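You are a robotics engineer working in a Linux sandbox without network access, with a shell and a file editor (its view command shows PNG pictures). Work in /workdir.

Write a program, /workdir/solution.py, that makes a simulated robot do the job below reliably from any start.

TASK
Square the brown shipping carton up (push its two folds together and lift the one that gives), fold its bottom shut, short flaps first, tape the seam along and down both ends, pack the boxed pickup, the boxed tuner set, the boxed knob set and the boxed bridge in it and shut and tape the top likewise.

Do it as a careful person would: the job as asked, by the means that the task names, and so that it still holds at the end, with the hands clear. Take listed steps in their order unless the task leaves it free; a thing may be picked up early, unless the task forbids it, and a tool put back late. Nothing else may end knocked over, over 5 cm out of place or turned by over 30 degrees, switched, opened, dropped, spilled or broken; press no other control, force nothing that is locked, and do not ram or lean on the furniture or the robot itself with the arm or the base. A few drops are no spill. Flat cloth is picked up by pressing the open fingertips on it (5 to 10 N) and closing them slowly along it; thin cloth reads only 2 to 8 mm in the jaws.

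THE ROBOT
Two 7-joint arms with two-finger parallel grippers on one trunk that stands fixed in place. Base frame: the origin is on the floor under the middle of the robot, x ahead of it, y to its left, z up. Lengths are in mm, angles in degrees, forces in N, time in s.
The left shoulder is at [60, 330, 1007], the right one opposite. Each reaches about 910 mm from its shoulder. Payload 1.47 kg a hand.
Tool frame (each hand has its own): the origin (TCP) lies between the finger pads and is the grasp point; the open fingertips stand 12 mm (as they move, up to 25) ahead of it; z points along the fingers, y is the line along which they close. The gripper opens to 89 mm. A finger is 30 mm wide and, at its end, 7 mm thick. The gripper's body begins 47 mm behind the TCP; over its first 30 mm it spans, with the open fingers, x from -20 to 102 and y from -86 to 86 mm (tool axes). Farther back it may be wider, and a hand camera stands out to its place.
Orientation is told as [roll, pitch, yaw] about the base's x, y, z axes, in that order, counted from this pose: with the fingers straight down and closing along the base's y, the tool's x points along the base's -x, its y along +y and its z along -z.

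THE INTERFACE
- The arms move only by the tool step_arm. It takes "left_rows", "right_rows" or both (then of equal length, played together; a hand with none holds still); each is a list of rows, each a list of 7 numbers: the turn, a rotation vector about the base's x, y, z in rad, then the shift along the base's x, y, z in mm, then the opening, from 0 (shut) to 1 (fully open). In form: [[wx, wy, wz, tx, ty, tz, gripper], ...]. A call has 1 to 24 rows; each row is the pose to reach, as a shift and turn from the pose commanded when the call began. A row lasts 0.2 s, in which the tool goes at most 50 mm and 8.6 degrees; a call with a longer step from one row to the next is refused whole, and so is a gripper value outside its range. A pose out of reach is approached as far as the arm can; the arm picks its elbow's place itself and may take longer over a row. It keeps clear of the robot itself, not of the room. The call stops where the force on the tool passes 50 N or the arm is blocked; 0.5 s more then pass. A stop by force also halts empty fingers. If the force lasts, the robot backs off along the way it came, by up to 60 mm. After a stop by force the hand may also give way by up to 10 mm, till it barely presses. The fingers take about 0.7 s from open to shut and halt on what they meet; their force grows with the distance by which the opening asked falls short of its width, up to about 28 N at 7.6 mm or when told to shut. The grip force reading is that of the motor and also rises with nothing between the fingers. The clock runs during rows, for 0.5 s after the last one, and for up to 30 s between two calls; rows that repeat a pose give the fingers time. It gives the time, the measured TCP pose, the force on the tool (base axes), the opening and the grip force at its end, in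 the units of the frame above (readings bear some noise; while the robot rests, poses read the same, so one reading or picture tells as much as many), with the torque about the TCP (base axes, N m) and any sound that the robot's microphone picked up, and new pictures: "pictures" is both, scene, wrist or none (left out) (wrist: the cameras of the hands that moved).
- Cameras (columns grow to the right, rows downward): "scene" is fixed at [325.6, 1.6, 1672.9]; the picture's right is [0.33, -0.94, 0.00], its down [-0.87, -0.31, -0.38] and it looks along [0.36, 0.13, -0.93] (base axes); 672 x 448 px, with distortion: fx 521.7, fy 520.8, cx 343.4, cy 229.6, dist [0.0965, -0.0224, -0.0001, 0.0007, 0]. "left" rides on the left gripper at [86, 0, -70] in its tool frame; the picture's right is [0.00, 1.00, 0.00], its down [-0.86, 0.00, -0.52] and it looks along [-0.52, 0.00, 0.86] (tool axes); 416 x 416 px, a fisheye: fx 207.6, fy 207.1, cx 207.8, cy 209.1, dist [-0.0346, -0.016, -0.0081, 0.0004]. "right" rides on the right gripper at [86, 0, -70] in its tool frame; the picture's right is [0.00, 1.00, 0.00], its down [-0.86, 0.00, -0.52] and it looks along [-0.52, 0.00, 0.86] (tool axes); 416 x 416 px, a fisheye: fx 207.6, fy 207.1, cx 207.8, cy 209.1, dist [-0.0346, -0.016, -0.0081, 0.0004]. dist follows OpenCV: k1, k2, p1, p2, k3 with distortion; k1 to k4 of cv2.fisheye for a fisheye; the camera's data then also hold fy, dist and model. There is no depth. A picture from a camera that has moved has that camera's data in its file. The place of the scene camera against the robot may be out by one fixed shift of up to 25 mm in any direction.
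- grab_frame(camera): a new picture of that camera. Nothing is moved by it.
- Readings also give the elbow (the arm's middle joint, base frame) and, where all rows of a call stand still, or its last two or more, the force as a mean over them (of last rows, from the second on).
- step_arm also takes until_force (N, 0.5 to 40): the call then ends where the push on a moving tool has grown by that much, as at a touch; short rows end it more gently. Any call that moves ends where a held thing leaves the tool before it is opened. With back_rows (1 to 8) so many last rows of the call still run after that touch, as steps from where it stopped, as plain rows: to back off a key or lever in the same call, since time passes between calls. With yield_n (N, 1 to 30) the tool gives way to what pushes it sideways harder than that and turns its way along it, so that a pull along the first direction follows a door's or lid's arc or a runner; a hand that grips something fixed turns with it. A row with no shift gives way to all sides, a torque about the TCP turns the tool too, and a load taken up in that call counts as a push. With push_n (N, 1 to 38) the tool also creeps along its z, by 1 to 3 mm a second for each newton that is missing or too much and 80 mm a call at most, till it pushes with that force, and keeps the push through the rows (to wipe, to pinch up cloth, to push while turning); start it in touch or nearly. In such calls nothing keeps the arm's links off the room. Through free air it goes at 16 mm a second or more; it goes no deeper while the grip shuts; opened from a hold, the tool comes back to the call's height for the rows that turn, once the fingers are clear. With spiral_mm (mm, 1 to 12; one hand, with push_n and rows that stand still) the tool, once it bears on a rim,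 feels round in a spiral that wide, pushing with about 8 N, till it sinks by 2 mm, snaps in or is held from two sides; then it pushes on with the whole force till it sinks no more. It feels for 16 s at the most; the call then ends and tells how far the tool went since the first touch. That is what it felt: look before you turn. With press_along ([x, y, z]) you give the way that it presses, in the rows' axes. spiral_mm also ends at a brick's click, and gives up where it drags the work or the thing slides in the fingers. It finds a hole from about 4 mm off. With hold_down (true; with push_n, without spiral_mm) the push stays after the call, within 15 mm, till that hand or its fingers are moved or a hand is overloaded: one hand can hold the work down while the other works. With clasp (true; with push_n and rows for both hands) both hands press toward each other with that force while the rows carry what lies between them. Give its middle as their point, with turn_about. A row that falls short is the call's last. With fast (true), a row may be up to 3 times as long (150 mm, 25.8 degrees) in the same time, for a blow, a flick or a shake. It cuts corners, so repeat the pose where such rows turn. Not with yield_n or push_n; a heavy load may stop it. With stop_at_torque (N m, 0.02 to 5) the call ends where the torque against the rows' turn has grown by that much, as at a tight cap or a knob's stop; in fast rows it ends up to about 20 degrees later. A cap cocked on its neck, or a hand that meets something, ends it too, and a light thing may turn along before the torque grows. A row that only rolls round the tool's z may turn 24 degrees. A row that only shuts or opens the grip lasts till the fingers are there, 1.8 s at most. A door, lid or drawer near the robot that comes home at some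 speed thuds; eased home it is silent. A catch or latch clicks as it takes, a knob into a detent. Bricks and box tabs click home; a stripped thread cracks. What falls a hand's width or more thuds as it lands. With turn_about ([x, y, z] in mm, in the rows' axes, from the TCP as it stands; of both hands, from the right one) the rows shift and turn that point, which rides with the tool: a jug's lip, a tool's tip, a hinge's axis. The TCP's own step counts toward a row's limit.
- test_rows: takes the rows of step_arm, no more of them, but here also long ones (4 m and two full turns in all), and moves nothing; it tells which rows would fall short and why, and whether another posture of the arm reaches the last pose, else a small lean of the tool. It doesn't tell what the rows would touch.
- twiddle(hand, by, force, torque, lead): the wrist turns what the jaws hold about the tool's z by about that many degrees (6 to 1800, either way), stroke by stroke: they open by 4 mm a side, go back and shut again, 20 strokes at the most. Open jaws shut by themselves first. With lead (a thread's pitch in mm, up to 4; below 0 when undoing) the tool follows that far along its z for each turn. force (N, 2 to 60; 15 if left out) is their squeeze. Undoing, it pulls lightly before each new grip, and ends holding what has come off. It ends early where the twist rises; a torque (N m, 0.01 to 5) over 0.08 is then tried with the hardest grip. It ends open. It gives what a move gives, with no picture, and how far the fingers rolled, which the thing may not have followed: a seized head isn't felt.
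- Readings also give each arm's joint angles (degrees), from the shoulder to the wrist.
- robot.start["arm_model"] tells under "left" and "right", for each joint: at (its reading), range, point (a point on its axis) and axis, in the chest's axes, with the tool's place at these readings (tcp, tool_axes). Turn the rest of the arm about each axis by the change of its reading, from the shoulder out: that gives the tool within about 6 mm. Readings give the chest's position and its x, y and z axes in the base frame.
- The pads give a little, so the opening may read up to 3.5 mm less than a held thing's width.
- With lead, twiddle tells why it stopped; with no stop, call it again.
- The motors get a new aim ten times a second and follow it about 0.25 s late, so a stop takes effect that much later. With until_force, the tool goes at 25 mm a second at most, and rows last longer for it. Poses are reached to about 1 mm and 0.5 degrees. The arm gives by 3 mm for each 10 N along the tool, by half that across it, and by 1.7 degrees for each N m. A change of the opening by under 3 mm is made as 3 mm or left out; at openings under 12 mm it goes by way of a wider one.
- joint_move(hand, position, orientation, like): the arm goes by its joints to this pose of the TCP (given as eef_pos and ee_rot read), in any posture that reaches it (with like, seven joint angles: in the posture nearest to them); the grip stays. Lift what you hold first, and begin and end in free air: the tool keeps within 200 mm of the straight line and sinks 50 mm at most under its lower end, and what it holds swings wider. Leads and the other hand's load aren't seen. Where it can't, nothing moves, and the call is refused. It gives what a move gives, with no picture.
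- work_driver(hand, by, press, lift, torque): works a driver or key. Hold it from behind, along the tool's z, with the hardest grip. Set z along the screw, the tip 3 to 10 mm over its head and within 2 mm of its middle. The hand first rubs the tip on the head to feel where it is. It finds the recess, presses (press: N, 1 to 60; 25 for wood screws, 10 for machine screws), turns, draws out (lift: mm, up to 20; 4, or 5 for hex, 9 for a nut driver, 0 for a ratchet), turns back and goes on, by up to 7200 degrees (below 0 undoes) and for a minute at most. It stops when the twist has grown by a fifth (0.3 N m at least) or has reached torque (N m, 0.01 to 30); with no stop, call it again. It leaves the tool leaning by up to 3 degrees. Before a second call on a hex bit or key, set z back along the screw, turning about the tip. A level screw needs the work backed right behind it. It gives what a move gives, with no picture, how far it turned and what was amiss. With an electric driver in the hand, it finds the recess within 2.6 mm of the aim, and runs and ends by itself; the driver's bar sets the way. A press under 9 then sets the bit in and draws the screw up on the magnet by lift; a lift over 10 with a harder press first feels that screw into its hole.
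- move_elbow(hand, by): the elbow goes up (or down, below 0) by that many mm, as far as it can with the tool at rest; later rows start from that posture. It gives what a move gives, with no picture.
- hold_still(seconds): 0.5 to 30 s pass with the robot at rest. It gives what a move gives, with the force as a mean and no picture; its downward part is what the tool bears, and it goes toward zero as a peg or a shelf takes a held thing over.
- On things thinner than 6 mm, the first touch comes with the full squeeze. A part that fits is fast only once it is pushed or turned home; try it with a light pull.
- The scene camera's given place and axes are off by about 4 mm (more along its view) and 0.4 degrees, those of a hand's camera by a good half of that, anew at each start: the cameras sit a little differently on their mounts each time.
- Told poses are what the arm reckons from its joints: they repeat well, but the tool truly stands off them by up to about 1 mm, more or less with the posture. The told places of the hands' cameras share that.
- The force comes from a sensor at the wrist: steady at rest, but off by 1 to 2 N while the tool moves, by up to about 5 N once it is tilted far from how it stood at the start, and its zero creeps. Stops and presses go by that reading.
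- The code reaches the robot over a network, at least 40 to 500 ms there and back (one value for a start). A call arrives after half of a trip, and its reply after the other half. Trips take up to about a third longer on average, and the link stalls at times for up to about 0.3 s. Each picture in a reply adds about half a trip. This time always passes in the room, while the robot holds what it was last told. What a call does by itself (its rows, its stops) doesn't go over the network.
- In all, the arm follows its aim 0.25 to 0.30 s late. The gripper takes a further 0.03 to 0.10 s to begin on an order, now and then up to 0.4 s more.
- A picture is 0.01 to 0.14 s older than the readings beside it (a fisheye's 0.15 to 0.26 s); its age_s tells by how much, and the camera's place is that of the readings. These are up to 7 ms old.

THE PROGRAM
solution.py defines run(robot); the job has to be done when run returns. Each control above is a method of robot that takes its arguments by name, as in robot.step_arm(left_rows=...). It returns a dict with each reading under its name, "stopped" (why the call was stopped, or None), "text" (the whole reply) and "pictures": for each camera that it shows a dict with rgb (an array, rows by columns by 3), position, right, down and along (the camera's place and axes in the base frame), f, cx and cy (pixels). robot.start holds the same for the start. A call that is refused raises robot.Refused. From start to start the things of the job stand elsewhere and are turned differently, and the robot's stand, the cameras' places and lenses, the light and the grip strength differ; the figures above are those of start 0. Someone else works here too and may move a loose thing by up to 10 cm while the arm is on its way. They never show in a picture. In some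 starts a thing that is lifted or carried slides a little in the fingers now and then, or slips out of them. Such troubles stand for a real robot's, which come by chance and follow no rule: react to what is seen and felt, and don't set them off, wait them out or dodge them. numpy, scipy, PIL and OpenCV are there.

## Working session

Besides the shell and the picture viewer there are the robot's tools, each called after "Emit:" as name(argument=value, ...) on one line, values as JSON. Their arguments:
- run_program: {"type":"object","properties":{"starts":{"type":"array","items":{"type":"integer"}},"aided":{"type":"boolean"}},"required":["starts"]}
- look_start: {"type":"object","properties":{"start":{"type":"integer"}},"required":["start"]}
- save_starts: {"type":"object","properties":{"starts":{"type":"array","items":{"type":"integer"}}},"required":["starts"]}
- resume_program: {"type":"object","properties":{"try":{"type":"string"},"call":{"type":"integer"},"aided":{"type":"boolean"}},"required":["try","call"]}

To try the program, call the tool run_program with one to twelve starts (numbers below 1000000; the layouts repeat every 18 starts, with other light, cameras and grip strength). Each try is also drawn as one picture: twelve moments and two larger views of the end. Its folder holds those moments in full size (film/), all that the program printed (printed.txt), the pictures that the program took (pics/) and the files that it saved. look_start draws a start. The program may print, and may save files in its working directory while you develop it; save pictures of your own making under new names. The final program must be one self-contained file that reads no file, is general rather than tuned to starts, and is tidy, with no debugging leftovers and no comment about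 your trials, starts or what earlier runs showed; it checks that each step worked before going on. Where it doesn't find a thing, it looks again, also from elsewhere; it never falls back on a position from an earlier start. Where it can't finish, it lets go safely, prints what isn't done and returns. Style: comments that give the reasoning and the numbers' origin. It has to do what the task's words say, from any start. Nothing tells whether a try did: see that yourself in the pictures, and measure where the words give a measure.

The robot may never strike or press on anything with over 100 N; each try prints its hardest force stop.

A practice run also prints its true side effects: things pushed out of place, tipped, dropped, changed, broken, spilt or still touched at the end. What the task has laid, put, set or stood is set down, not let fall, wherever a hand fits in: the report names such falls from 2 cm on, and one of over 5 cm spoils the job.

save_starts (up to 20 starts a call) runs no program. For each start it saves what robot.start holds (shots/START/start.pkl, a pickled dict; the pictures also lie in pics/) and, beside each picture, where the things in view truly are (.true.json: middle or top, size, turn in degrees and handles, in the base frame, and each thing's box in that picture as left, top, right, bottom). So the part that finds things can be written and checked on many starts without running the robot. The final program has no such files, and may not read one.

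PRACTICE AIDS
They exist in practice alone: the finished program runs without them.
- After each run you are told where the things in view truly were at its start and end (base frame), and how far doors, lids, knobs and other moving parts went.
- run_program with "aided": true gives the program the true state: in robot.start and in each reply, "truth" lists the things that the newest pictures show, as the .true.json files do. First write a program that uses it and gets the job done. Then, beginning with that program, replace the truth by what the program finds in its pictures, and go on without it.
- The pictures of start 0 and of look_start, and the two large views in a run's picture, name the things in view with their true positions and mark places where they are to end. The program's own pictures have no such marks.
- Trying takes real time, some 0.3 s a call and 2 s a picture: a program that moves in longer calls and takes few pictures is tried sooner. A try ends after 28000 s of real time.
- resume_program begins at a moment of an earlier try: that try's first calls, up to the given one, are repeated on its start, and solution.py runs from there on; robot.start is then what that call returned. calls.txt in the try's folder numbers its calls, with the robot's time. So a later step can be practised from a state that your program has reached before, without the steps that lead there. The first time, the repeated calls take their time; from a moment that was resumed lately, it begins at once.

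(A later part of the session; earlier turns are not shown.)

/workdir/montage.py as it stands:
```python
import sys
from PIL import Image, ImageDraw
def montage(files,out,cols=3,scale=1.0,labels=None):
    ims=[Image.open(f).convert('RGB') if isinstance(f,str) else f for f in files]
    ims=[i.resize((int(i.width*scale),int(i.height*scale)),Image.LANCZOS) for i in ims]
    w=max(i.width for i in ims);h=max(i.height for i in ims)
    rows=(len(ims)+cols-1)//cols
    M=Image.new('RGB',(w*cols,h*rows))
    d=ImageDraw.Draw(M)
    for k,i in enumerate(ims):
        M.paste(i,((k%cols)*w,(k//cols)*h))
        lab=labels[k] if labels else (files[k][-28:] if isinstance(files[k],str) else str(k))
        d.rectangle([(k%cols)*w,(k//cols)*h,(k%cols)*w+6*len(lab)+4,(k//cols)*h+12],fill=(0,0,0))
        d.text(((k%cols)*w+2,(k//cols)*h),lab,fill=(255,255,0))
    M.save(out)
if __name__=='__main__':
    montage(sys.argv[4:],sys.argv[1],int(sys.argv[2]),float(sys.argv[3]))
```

View /workdir/tmp/s0.png

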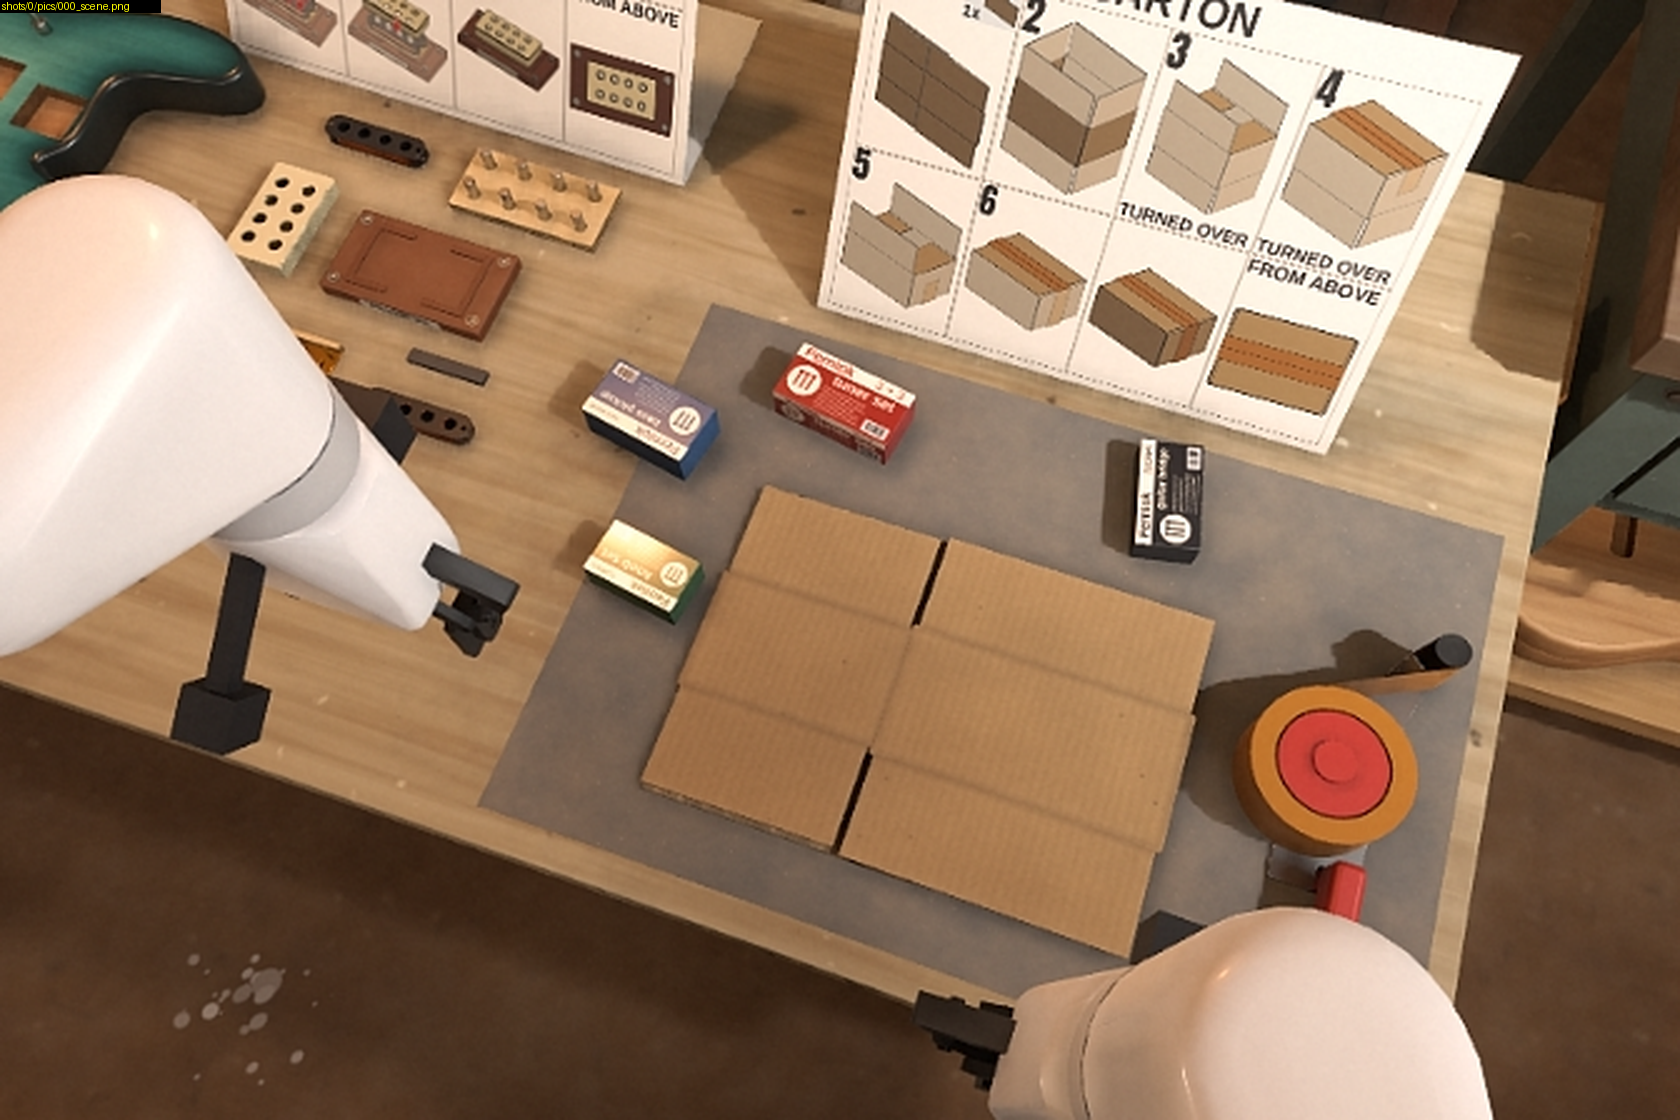

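View /workdir/tmp/m1.png

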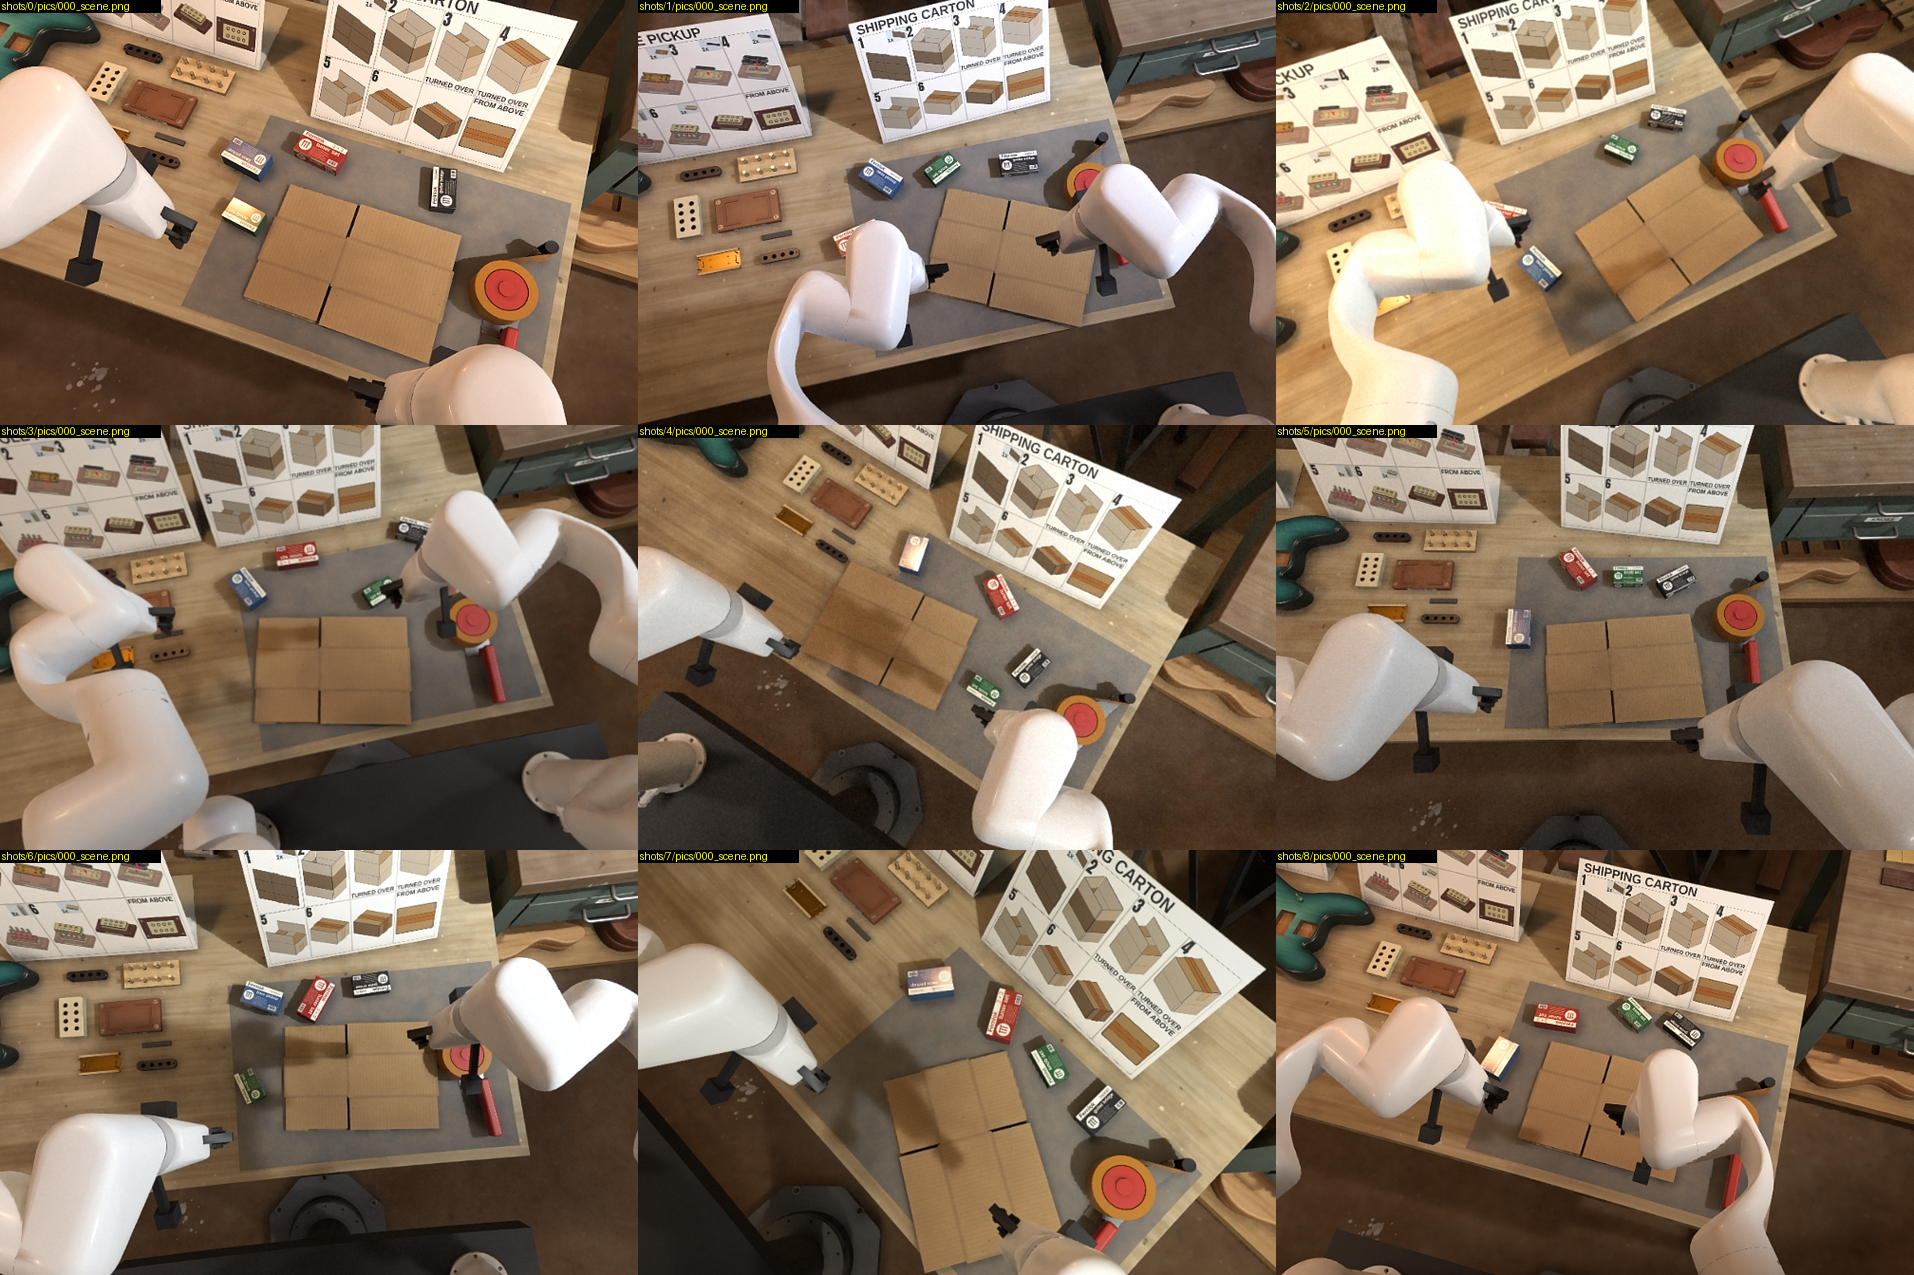

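View /workdir/tmp/m2.png

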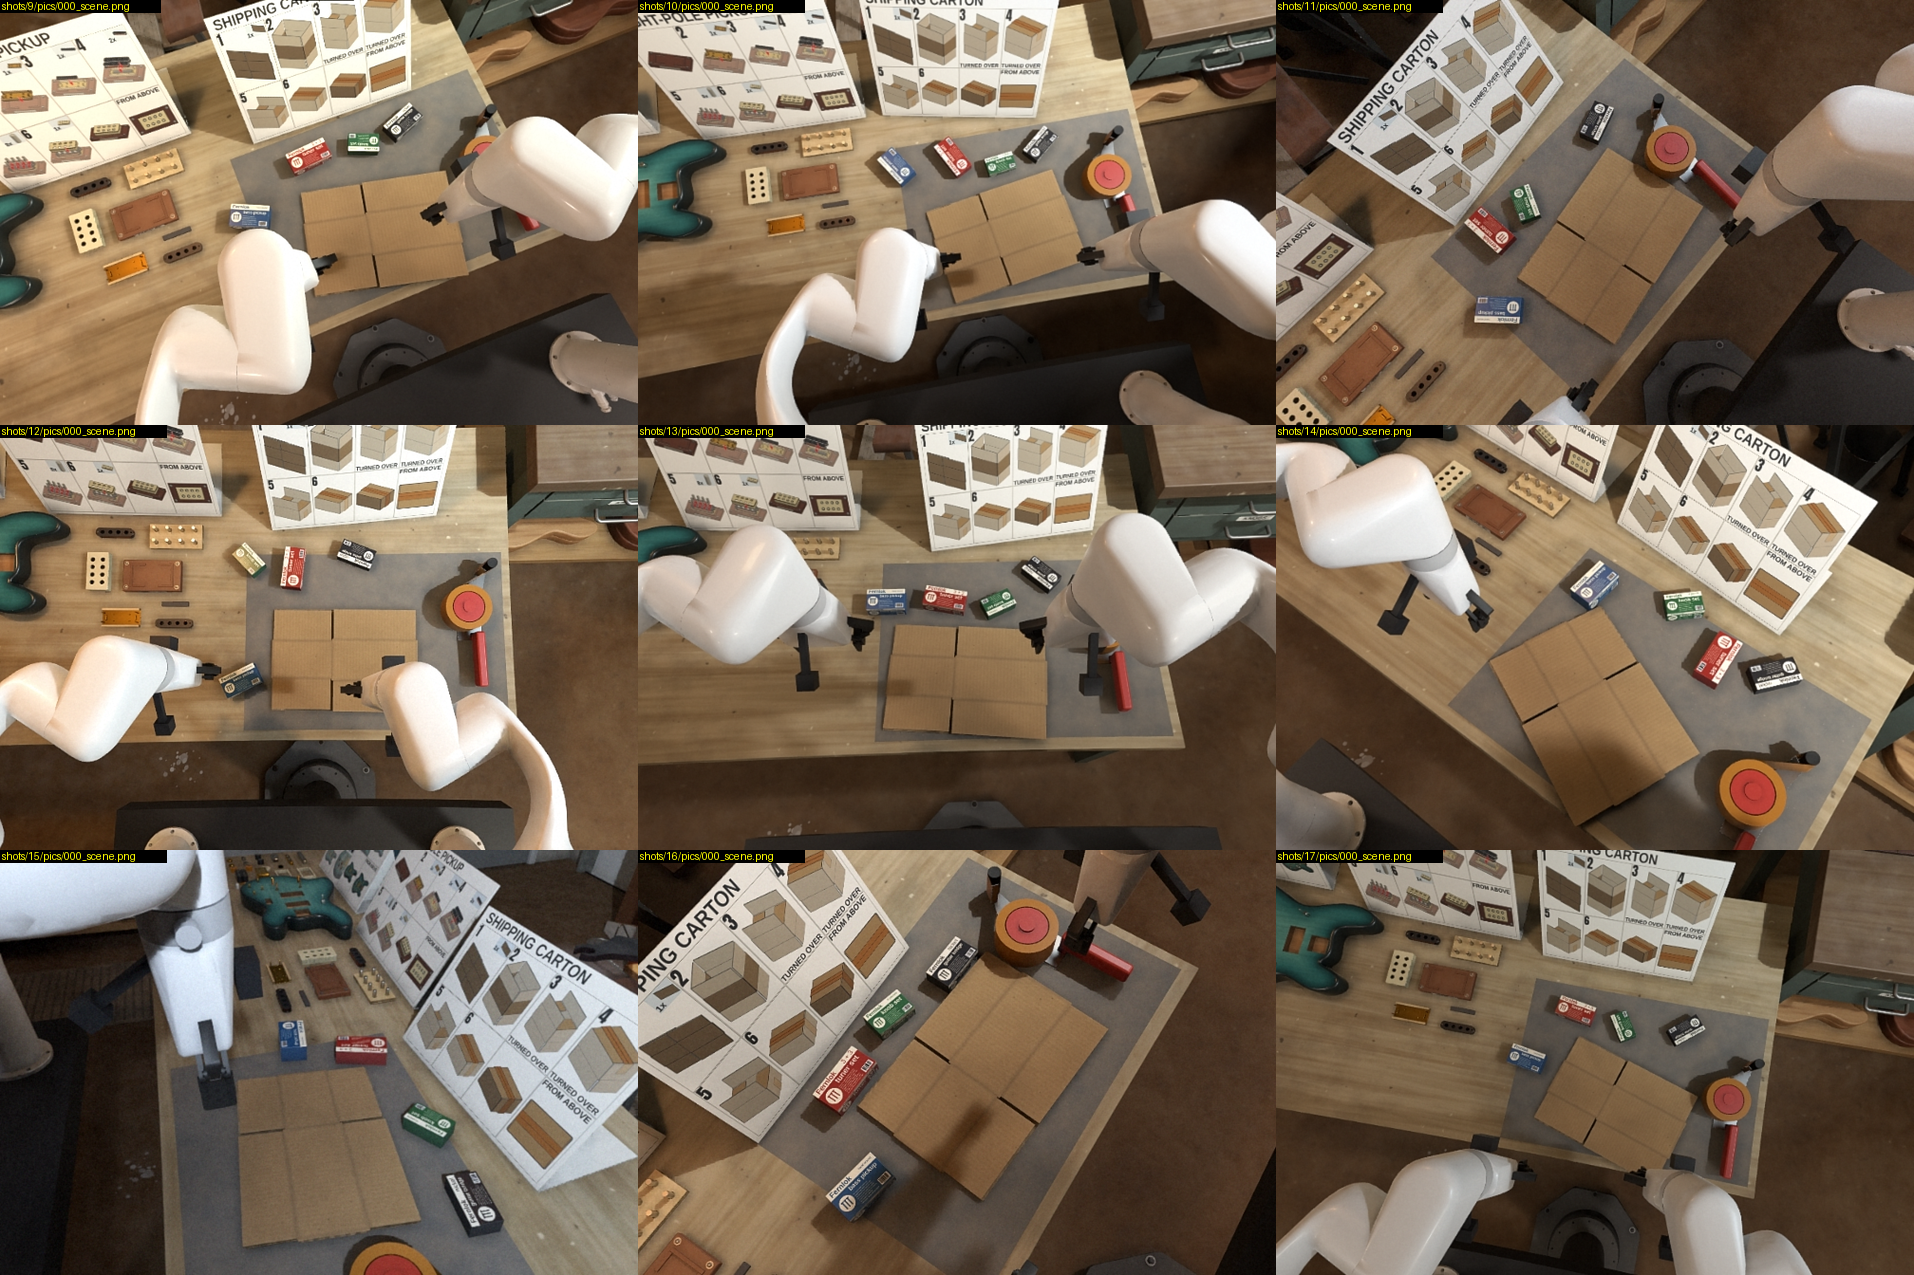

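```bash
cd /workdir; cat > tab.py <<'E'
import json,pickle,numpy as np
for s in range(18):
    T={}
    for n in ['scene','left','right']:
        for t in json.load(open(f'shots/{s}/pics/000_{n}.true.json'))['things']: T[t['name']]=t
    d=pickle.load(open(f'shots/{s}/start.pkl','rb'))
    print('---',s,'chest',d['chest position'],'cam',np.round(d['pictures']['scene']['position']),round(d['pictures']['scene']['f']),d['pictures']['scene']['rgb'].shape, 'L',d['left_eef_pos'],d['left_ee_rot'],'R',d['right_eef_pos'],d['right_ee_rot'])
    o=[]
    for k in ['boxed pickup','boxed tuner set','boxed knob set','boxed bridge','red tape gun']:
        if k in T:
            t=T[k];o.append(f"{k[6:10]} {[int(x) for x in t['centre']]} {[int(x) for x in t['size']]} {t['yaw']}")
    print('  ',' | '.join(o))
    t=T.get('brown shipping carton inside'); print('   inside',t and (t['top'],t['size'],t['yaw']), 'lw',T.get('brown shipping carton left wall',{}).get('pivot'),'bw',T.get('brown shipping carton back wall',{}).get('pivot'),T.get('brown shipping carton back wall',{}).get('axis'),T.get('brown shipping carton back wall',{}).get('now'))
E
python3 tab.py; python3 - <<'E'
import json
T={}
for s in range(18):
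  for n in ['scene','left','right']:
    for t in json.load(open(f'/workdir/shots/{s}/pics/000_{n}.true.json'))['things']: T.setdefault(t['name'],(s,t))
for k,v in T.items():
    if 'carton' not in k and 'boxed' not in k: print(v)
print(list(T))
E
```

```text
--- 0 chest [0.0, 0.1, 1007.1] cam [ 326.    2. 1673.] 522 (448, 672, 3) L [491.5, 310.5, 1037.1] [0.0, 0.0, 0.0] R [381.9, -88.6, 1068.8] [0.1, 0.0, -0.2]
   pick [758, 323, 758] [90, 52, 36] 79.0 | tune [822, 186, 757] [100, 50, 34] -99.0 | knob [638, 279, 755] [75, 45, 30] 81.0 | brid [824, -74, 754] [88, 48, 28] 12.0 | pe g [614, -232, 769] [307, 125, 58] 0.0
   inside ([570.0, 120.0, 818.0], [198.0, 138.0], -90.0) lw [615.0, 75.0, 749.0] bw [615.0, -135.0, 749.0] [-1.0, 0.0, 0.0] 178.0
--- 1 chest [0.1, 0.1, 1007.0] cam [ 256.  122. 2033.] 605 (448, 672, 3) L [427.5, 177.3, 1068.3] [0.0, 0.0, -0.1] R [440.8, -140.1, 1062.4] [0.1, 0.0, 0.0]
   pick [736, 195, 758] [90, 52, 36] -135.0 | tune [604, 268, 757] [100, 50, 34] -77.0 | knob [732, 52, 755] [75, 45, 30] 118.0 | brid [710, -127, 754] [88, 48, 28] -95.0 | pe g [578, -278, 769] [307, 125, 58] 1.0
   inside ([492.0, 23.0, 818.0], [198.0, 138.0], -114.0) lw [514.0, -36.0, 749.0] bw [427.0, -227.0, 749.0] [-0.91, 0.41, 0.0] 178.0
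--- 2 chest [-0.0, -0.0, 1006.9] cam [ 288.   70. 1710.] 453 (448, 672, 3) L [545.6, 165.8, 978.6] [0.0, 0.0, 0.0] R [434.7, -344.8, 1002.7] [0.4, 0.1, 0.0]
   pick [536, 107, 758] [90, 52, 36] -160.0 | tune [686, 133, 757] [100, 50, 34] -130.0 | knob [726, -194, 755] [75, 45, 30] 38.0 | brid [756, -336, 754] [88, 48, 28] -128.0 | pe g [528, -424, 769] [307, 125, 58] -8.0
   inside ([432.0, -124.0, 818.0], [198.0, 138.0], -82.0) lw [482.0, -162.0, 749.0] bw [512.0, -370.0, 749.0] [-0.99, -0.14, 0.0] 178.0
--- 3 chest [0.0, 0.0, 1007.1] cam [ 204.  141. 1776.] 464 (448, 672, 3) L [491.8, 428.1, 975.1] [0.2, 0.0, -0.1] R [452.5, -93.5, 991.7] [0.0, 0.0, 0.1]
   pick [625, 246, 758] [90, 52, 36] -153.0 | tune [688, 113, 757] [100, 50, 34] 88.0 | knob [555, -67, 755] [75, 45, 30] 111.0 | brid [694, -188, 754] [88, 48, 28] -118.0 | pe g [396, -257, 769] [307, 125, 58] -4.0
   inside ([365.0, 166.0, 818.0], [198.0, 138.0], -102.0) lw None bw [357.0, -92.0, 749.0] [-0.98, 0.2, 0.0] 178.0
--- 4 chest [-0.0, 0.0, 1007.0] cam [ 469. -169. 1705.] 414 (448, 672, 3) L [418.0, 197.0, 1014.3] [0.1, 0.1, -0.1] R [503.7, -253.3, 983.4] [-0.1, -0.1, 0.0]
   pick [758, 165, 758] [90, 52, 36] -164.0 | tune [781, -78, 757] [100, 50, 34] -122.0 | knob [564, -168, 755] [75, 45, 30] 90.0 | brid [670, -233, 754] [88, 48, 28] -12.0 | pe g [585, -388, 769] [307, 125, 58] -4.0
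   inside ([613.0, 30.0, 818.0], [198.0, 138.0], 98.0) lw [563.0, 68.0, 749.0] bw [533.0, 276.0, 749.0] [0.99, 0.14, 0.0] 178.0
--- 5 chest [-0.0, 0.0, 1007.1] cam [ 314.  -82. 1683.] 427 (448, 672, 3) L [442.6, 135.0, 1023.5] [0.0, 0.0, 0.0] R [376.5, -269.2, 1081.8] [0.0, 0.0, 0.0]
   pick [675, 104, 758] [90, 52, 36] 0.0 | tune [840, -34, 757] [100, 50, 34] -145.0 | knob [818, -161, 755] [75, 45, 30] -90.0 | brid [804, -281, 754] [88, 48, 28] -61.0
   inside ([528.0, -73.0, 818.0], [198.0, 138.0], -86.0) lw [576.0, -114.0, 749.0] bw [592.0, -323.0, 749.0] [-1.0, -0.07, 0.0] 178.0
--- 6 chest [0.1, -0.1, 1007.0] cam [ 426.  -39. 1722.] 426 (448, 672, 3) L [424.9, 182.5, 1060.6] [0.0, 0.1, 0.0] R [562.7, -266.9, 981.0] [0.0, -0.1, -0.2]
   pick [739, 90, 758] [90, 52, 36] -115.0 | tune [725, -37, 757] [100, 50, 34] 146.0 | knob [533, 135, 755] [75, 45, 30] 20.0 | brid [752, -172, 754] [88, 48, 28] 93.0 | pe g [518, -377, 769] [307, 125, 58] 5.0
   inside ([494.0, -46.0, 818.0], [198.0, 138.0], -94.0) lw [535.0, -94.0, 749.0] bw [520.0, -304.0, 749.0] [-1.0, 0.07, 0.0] 178.0
--- 7 chest [0.1, 0.1, 1007.0] cam [ 485. -199. 1685.] 507 (448, 672, 3) L [448.6, 110.9, 976.8] [0.1, 0.0, -0.1] R [506.3, -315.8, 992.7] [0.0, 0.0, 0.0]
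   pick [728, 149, 758] [90, 52, 36] 144.0 | tune [787, -5, 757] [100, 50, 34] 30.0 | knob [779, -137, 755] [75, 45, 30] 73.0 | brid [783, -263, 754] [88, 48, 28] 0.0 | pe g [665, -390, 769] [307, 125, 58] 5.0
   inside ([545.0, -64.0, 818.0], [198.0, 138.0], -119.0) lw [562.0, -125.0, 749.0] bw [461.0, -309.0, 749.0] [-0.88, 0.48, 0.0] 178.0
--- 8 chest [-0.0, -0.1, 1007.0] cam [ 152.  -96. 1993.] 605 (448, 672, 3) L [412.2, 210.4, 1069.9] [0.0, 0.0, 0.0] R [450.1, -107.8, 1024.7] [0.0, 0.0, 0.0]
   pick [607, 270, 758] [90, 52, 36] 168.0 | tune [745, 176, 757] [100, 50, 34] 96.0 | knob [805, 0, 755] [75, 45, 30] -123.0 | brid [798, -123, 754] [88, 48, 28] 63.0 | pe g [564, -282, 769] [307, 125, 58] 0.0
   inside ([520.0, 70.0, 818.0], [198.0, 138.0], -90.0) lw [565.0, 25.0, 749.0] bw [565.0, -185.0, 749.0] [-1.0, 0.0, 0.0] 178.0
--- 9 chest [0.0, 0.2, 1006.9] cam [ 373.  128. 1710.] 428 (448, 672, 3) L [425.9, 180.8, 1043.9] [0.0, 0.0, 0.0] R [440.0, -143.2, 1000.4] [0.0, 0.0, 0.0]
   pick [624, 225, 758] [90, 52, 36] -115.0 | tune [712, 43, 757] [100, 50, 34] -86.0 | knob [693, -93, 755] [75, 45, 30] 67.0 | brid [708, -205, 754] [88, 48, 28] -69.0 | pe g [505, -347, 769] [307, 125, 58] 0.0
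   inside ([450.0, 33.0, 818.0], [198.0, 138.0], -104.0) lw [482.0, -21.0, 749.0] bw [433.0, -225.0, 749.0] [-0.97, 0.23, 0.0] 178.0
--- 10 chest [-0.0, 0.1, 1007.0] cam [ 395.   57. 1713.] 383 (448, 672, 3) L [443.2, 133.4, 989.6] [0.0, 0.0, 0.0] R [406.7, -221.4, 1036.1] [0.0, -0.1, -0.1]
   pick [724, 174, 758] [90, 52, 36] 34.0 | tune [726, 24, 757] [100, 50, 34] 28.0 | knob [686, -97, 755] [75, 45, 30] -83.0 | brid [721, -213, 754] [88, 48, 28] -50.0 | pe g [565, -370, 769] [307, 125, 58] 6.0
   inside ([442.0, -9.0, 818.0], [198.0, 138.0], -81.0) lw [493.0, -47.0, 749.0] bw [525.0, -254.0, 749.0] [-0.99, -0.16, 0.0] 178.0
--- 11 chest [0.1, -0.1, 1007.1] cam [ 453.   58. 1708.] 462 (448, 672, 3) L [423.6, 186.0, 1052.7] [0.0, 0.1, 0.0] R [405.1, -222.8, 1068.8] [0.0, 0.0, 0.0]
   pick [640, 157, 758] [90, 52, 36] 39.0 | tune [772, 50, 757] [100, 50, 34] 0.0 | knob [758, -42, 755] [75, 45, 30] 152.0 | brid [770, -293, 754] [88, 48, 28] 107.0 | pe g [556, -345, 769] [307, 125, 58] -8.0
   inside ([508.0, -37.0, 818.0], [198.0, 138.0], -83.0) lw [558.0, -76.0, 749.0] bw [585.0, -284.0, 749.0] [-0.99, -0.13, 0.0] 178.0
--- 12 chest [-0.0, -0.1, 1007.0] cam [ 437.  -30. 1759.] 420 (448, 672, 3) L [477.0, 241.7, 973.3] [-0.1, 0.0, 0.1] R [441.6, -138.4, 983.7] [0.0, 0.0, 0.0]
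   pick [461, 179, 758] [90, 52, 36] -64.0 | tune [742, 54, 757] [100, 50, 34] -7.0 | knob [764, 165, 755] [75, 45, 30] -137.0 | brid [778, -106, 754] [88, 48, 28] 68.0
   inside ([469.0, 3.0, 818.0], [198.0, 138.0], -91.0) lw [513.0, -43.0, 749.0] bw [509.0, -253.0, 749.0] [-1.0, 0.02, 0.0] 178.0
--- 13 chest [0.1, 0.1, 1006.9] cam [ 200.   32. 1713.] 455 (448, 672, 3) L [469.9, 255.4, 1013.5] [0.0, -0.1, 0.0] R [442.5, -135.3, 1058.0] [0.0, 0.0, 0.0]
   pick [668, 209, 758] [90, 52, 36] -90.0 | tune [670, 69, 757] [100, 50, 34] -102.0 | knob [658, -58, 755] [75, 45, 30] 115.0 | brid [736, -169, 754] [88, 48, 28] 46.0 | pe g [544, -301, 769] [307, 125, 58] -1.0
   inside ([437.0, 99.0, 818.0], [198.0, 138.0], -95.0) lw [478.0, 51.0, 749.0] bw [461.0, -159.0, 749.0] [-1.0, 0.08, 0.0] 178.0
--- 14 chest [0.0, 0.0, 1007.0] cam [ 234. -122. 1776.] 605 (448, 672, 3) L [435.1, 309.3, 1004.8] [0.0, 0.0, 0.0] R [404.3, -534.4, 1059.2] [0.0, 0.0, -0.1]
   pick [705, 253, 758] [90, 52, 36] -5.0 | tune [712, -35, 757] [100, 50, 34] -177.0 | knob [775, 82, 755] [75, 45, 30] -47.0 | brid [749, -136, 754] [88, 48, 28] 140.0
   inside ([484.0, 194.0, 818.0], [198.0, 138.0], -114.0) lw [507.0, 135.0, 749.0] bw [423.0, -58.0, 749.0] [-0.92, 0.4, 0.0] 178.0
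--- 15 chest [-0.1, 0.1, 1007.0] cam [ 438. -613. 1407.] 544 (448, 672, 3) L [434.5, 159.2, 1043.9] [0.0, 0.0, 0.0] R [422.8, -189.3, 1062.8] [0.0, -0.1, -0.1]
   pick [587, 227, 758] [90, 52, 36] -99.0 | tune [713, 159, 757] [100, 50, 34] 161.0 | knob [758, -66, 755] [75, 45, 30] 126.0 | brid [754, -226, 754] [88, 48, 28] 87.0 | pe g [550, -334, 769] [307, 125, 58] -5.0
   inside ([528.0, 37.0, 818.0], [198.0, 138.0], -96.0) lw [568.0, -13.0, 749.0] bw [544.0, -221.0, 749.0] [-0.99, 0.11, 0.0] 178.0
--- 16 chest [0.0, -0.1, 1007.1] cam [ 482.  115. 1646.] 605 (448, 672, 3) L [434.6, 157.4, 1024.6] [0.0, 0.1, -0.2] R [573.4, -329.9, 1027.9] [0.0, -0.1, 0.0]
   pick [678, 92, 758] [90, 52, 36] -100.0 | tune [801, -31, 757] [100, 50, 34] -91.0 | knob [812, -165, 755] [75, 45, 30] -103.0 | brid [777, -304, 754] [88, 48, 28] -92.0 | pe g [662, -428, 769] [307, 125, 58] -1.0
   inside ([590.0, -99.0, 818.0], [198.0, 138.0], -94.0) lw [631.0, -147.0, 749.0] bw [617.0, -357.0, 749.0] [-1.0, 0.07, 0.0] 178.0
--- 17 chest [0.1, -0.1, 1007.1] cam [ 527.   10. 1715.] 382 (448, 672, 3) L [420.1, 193.8, 1018.4] [0.0, 0.0, -0.1] R [447.1, -122.1, 999.2] [0.1, -0.1, 0.0]
   pick [654, 246, 758] [90, 52, 36] -99.0 | tune [807, 145, 757] [100, 50, 34] -100.0 | knob [790, 12, 755] [75, 45, 30] 32.0 | brid [810, -154, 754] [88, 48, 28] 130.0 | pe g [607, -288, 769] [307, 125, 58] -1.0
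   inside ([552.0, 77.0, 818.0], [198.0, 138.0], -107.0) lw [581.0, 21.0, 749.0] bw [519.0, -179.0, 749.0] [-0.95, 0.3, 0.0] 178.0
(0, {'name': 'wound copper coil', 'centre': [705.0, 500.0, 746.0], 'size': [89.0, 22.0, 12.0], 'yaw': -90.0, 'tilt': 0, 'foot_top_z': [740.0, 752.0], 'box': [148, 155, 190, 178]})
(0, {'name': 'red tape gun', 'centre': [614.0, -232.0, 769.0], 'size': [307.0, 125.0, 58.0], 'yaw': 0.0, 'tilt': 0, 'foot_top_z': [740.0, 798.0], 'handles': [[520.0, -249.0, 769.0]], 'box': [493, 253, 590, 370]})
(0, {'name': 'flat ceramic magnet', 'centre': [755.0, 500.0, 743.0], 'size': [66.0, 12.0, 6.0], 'yaw': -90.0, 'tilt': 0, 'foot_top_z': [740.0, 746.0], 'box': [162, 139, 196, 155]})
(3, {'name': 'brass baseplate', 'centre': [520.0, 580.0, 749.0], 'size': [90.0, 47.0, 18.0], 'yaw': -90.0, 'tilt': 0, 'foot_top_z': [740.0, 758.0], 'box': [97, 232, 142, 261]})
(3, {'name': 'steel pole piece', 'centre': [711.0, 434.0, 756.0], 'size': [10.0, 10.0, 24.0], 'yaw': -90.0, 'tilt': 0, 'foot_top_z': [744.0, 768.0], 'box': [170, 150, 178, 158]})
['boxed pickup', 'brown shipping carton inside', 'boxed tuner set', 'boxed knob set', 'boxed bridge', 'brown shipping carton left bottom flap', 'brown shipping carton left wall', 'brown shipping carton front bottom flap', 'brown shipping carton back bottom flap', 'brown shipping carton left top flap', 'brown shipping carton back wall', 'wound copper coil', 'brown shipping carton front top flap', 'red tape gun', 'flat ceramic magnet', 'brown shipping carton back top flap', 'brown shipping carton', 'brass baseplate', 'steel pole piece', 'carton leaflet', 'brown shipping carton right bottom flap', 'brown shipping carton right wall', 'brown shipping carton right top flap']
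```

```bash
cd /workdir; python3 - <<'E'
import json
for s in range(18):
  T={}
  for n in ['scene','left','right']:
    for t in json.load(open(f'/workdir/shots/{s}/pics/000_{n}.true.json'))['things']: T.setdefault(t['name'],t)
  for k,v in T.items():
    if k in('brown shipping carton','carton leaflet') or (s==4 and 'carton' in k): print(s,v)
E
python3 montage.py tmp/m1.png 3 1.5 shots/{4,6,7,15,16,3}/pics/000_right.png
```

```text
2 {'name': 'brown shipping carton', 'centre': [476.0, -118.0, 742.0], 'size': [210.0, 101.0, 4.0], 'yaw': -82.0, 'tilt': 0, 'foot_top_z': [740.0, 743.0]}
3 {'name': 'brown shipping carton', 'centre': [409.0, 157.0, 742.0], 'size': [210.0, 101.0, 4.0], 'yaw': -102.0, 'tilt': 0, 'foot_top_z': [740.0, 743.0]}
4 {'name': 'brown shipping carton', 'centre': [569.0, 23.0, 742.0], 'size': [210.0, 101.0, 4.0], 'yaw': 98.0, 'tilt': 0, 'foot_top_z': [740.0, 743.0]}
4 {'name': 'brown shipping carton inside', 'top': [613.0, 30.0, 818.0], 'size': [198.0, 138.0], 'yaw': 98.0}
4 {'name': 'brown shipping carton back top flap', 'centre': [460.0, 159.0, 751.0], 'handles': [[430.0, 155.0, 751.0]], 'moves': 'turns', 'axis': [0.14, -0.99, 0.0], 'pivot': [497.0, 165.0, 751.0], 'now': 0.0, 'shut_open': [90.0, 0.0], 'box': [172, 208, 268, 275]}
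4 {'name': 'brown shipping carton back wall', 'centre': [548.0, 172.0, 751.0], 'moves': 'turns', 'axis': [0.99, 0.14, 0.0], 'pivot': [533.0, 276.0, 749.0], 'now': 178.0, 'shut_open': [90.0, 0.0], 'box': [187, 170, 289, 246]}
4 {'name': 'brown shipping carton left top flap', 'centre': [489.0, -19.0, 748.0], 'handles': [[460.0, -23.0, 748.0]], 'moves': 'turns', 'axis': [0.14, -0.99, -0.03], 'pivot': [527.0, -13.0, 748.0], 'now': 0.0, 'shut_open': [90.0, 0.0], 'box': [256, 244, 327, 301]}
4 {'name': 'brown shipping carton front top flap', 'centre': [481.0, 11.0, 742.0], 'handles': [[452.0, 6.0, 742.0]], 'moves': 'turns', 'axis': [-0.14, 0.99, 0.0], 'pivot': [519.0, 16.0, 742.0], 'now': 0.0, 'shut_open': [90.0, 0.0], 'box': [253, 246, 327, 303]}
4 {'name': 'brown shipping carton back bottom flap', 'centre': [636.0, 184.0, 751.0], 'handles': [[660.0, 222.0, 751.0]], 'moves': 'turns', 'axis': [-0.14, 0.99, 0.0], 'pivot': [598.0, 179.0, 751.0], 'now': 0.0, 'shut_open': [90.0, 0.0], 'box': [210, 144, 301, 206]}
4 {'name': 'brown shipping carton left wall', 'centre': [573.0, -6.0, 748.0], 'moves': 'turns', 'axis': [0.99, 0.14, 0.0], 'pivot': [563.0, 68.0, 749.0], 'now': 2.0, 'shut_open': [90.0, 0.0], 'box': [269, 208, 346, 271]}
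4 {'name': 'brown shipping carton left bottom flap', 'centre': [657.0, 6.0, 748.0], 'handles': [[683.0, 34.0, 749.0]], 'moves': 'turns', 'axis': [-0.14, 0.99, 0.03], 'pivot': [620.0, 0.0, 748.0], 'now': 0.0, 'shut_open': [90.0, 0.0], 'box': [289, 180, 358, 234]}
4 {'name': 'brown shipping carton front bottom flap', 'centre': [657.0, 36.0, 742.0], 'handles': [[691.0, 7.0, 742.0]], 'moves': 'turns', 'axis': [0.14, -0.99, 0.0], 'pivot': [619.0, 31.0, 742.0], 'now': 0.0, 'shut_open': [90.0, 0.0], 'box': [288, 179, 359, 226]}
6 {'name': 'carton leaflet', 'centre': [935.0, -130.0, 873.0], 'size': [420.0, 193.0, 265.0], 'yaw': -85.0, 'tilt': 0, 'foot_top_z': [740.0, 1005.0], 'box': [250, -2, 475, 123]}
12 {'name': 'brown shipping carton', 'centre': [514.0, 2.0, 742.0], 'size': [210.0, 101.0, 4.0], 'yaw': -91.0, 'tilt': 0, 'foot_top_z': [740.0, 743.0]}
16 {'name': 'brown shipping carton', 'centre': [634.0, -102.0, 742.0], 'size': [210.0, 101.0, 4.0], 'yaw': -94.0, 'tilt': 0, 'foot_top_z': [740.0, 743.0], 'box': [267, 225, 380, 341]}
```

Emit:
look_start(start=4)

```text
time: 0.0
left_eef_pos: [418.0, 197.0, 1014.3]
left_ee_rot: [0.1, 0.1, -0.1]
left_ft_force: [0.0, 0.0, 0.0]
left_ft_torque: [0.0, 0.0, 0.0]
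left_grip_width: 88.8
left_grip_force: 0.1
left_joint angles: [38.2, -19.2, -15.6, 127.7, -5.4, 71.0, -154.8]
left_elbow: [31.0, 371.0, 1299.8]
right_eef_pos: [503.7, -253.3, 983.4]
right_ee_rot: [-0.1, -0.1, 0.0]
right_ft_force: [0.0, 0.0, 0.0]
right_ft_torque: [0.0, 0.0, 0.0]
right_grip_width: 88.8
right_grip_force: 0.0
right_joint angles: [83.0, -12.5, -68.6, 118.6, -12.9, 66.5, -159.9]
right_elbow: [103.0, -380.9, 1296.9]
chest position: [-0.0, 0.0, 1007.0]
chest axes: [[1.0, -0.0002, 0.0], [0.0002, 1.0, 0.0], [0.0, 0.0, 1.0]]
pictures: runs/002_start4/pics/000_scene.png, runs/002_start4/pics/000_right.png, runs/002_start4/pics/000_left.png
```

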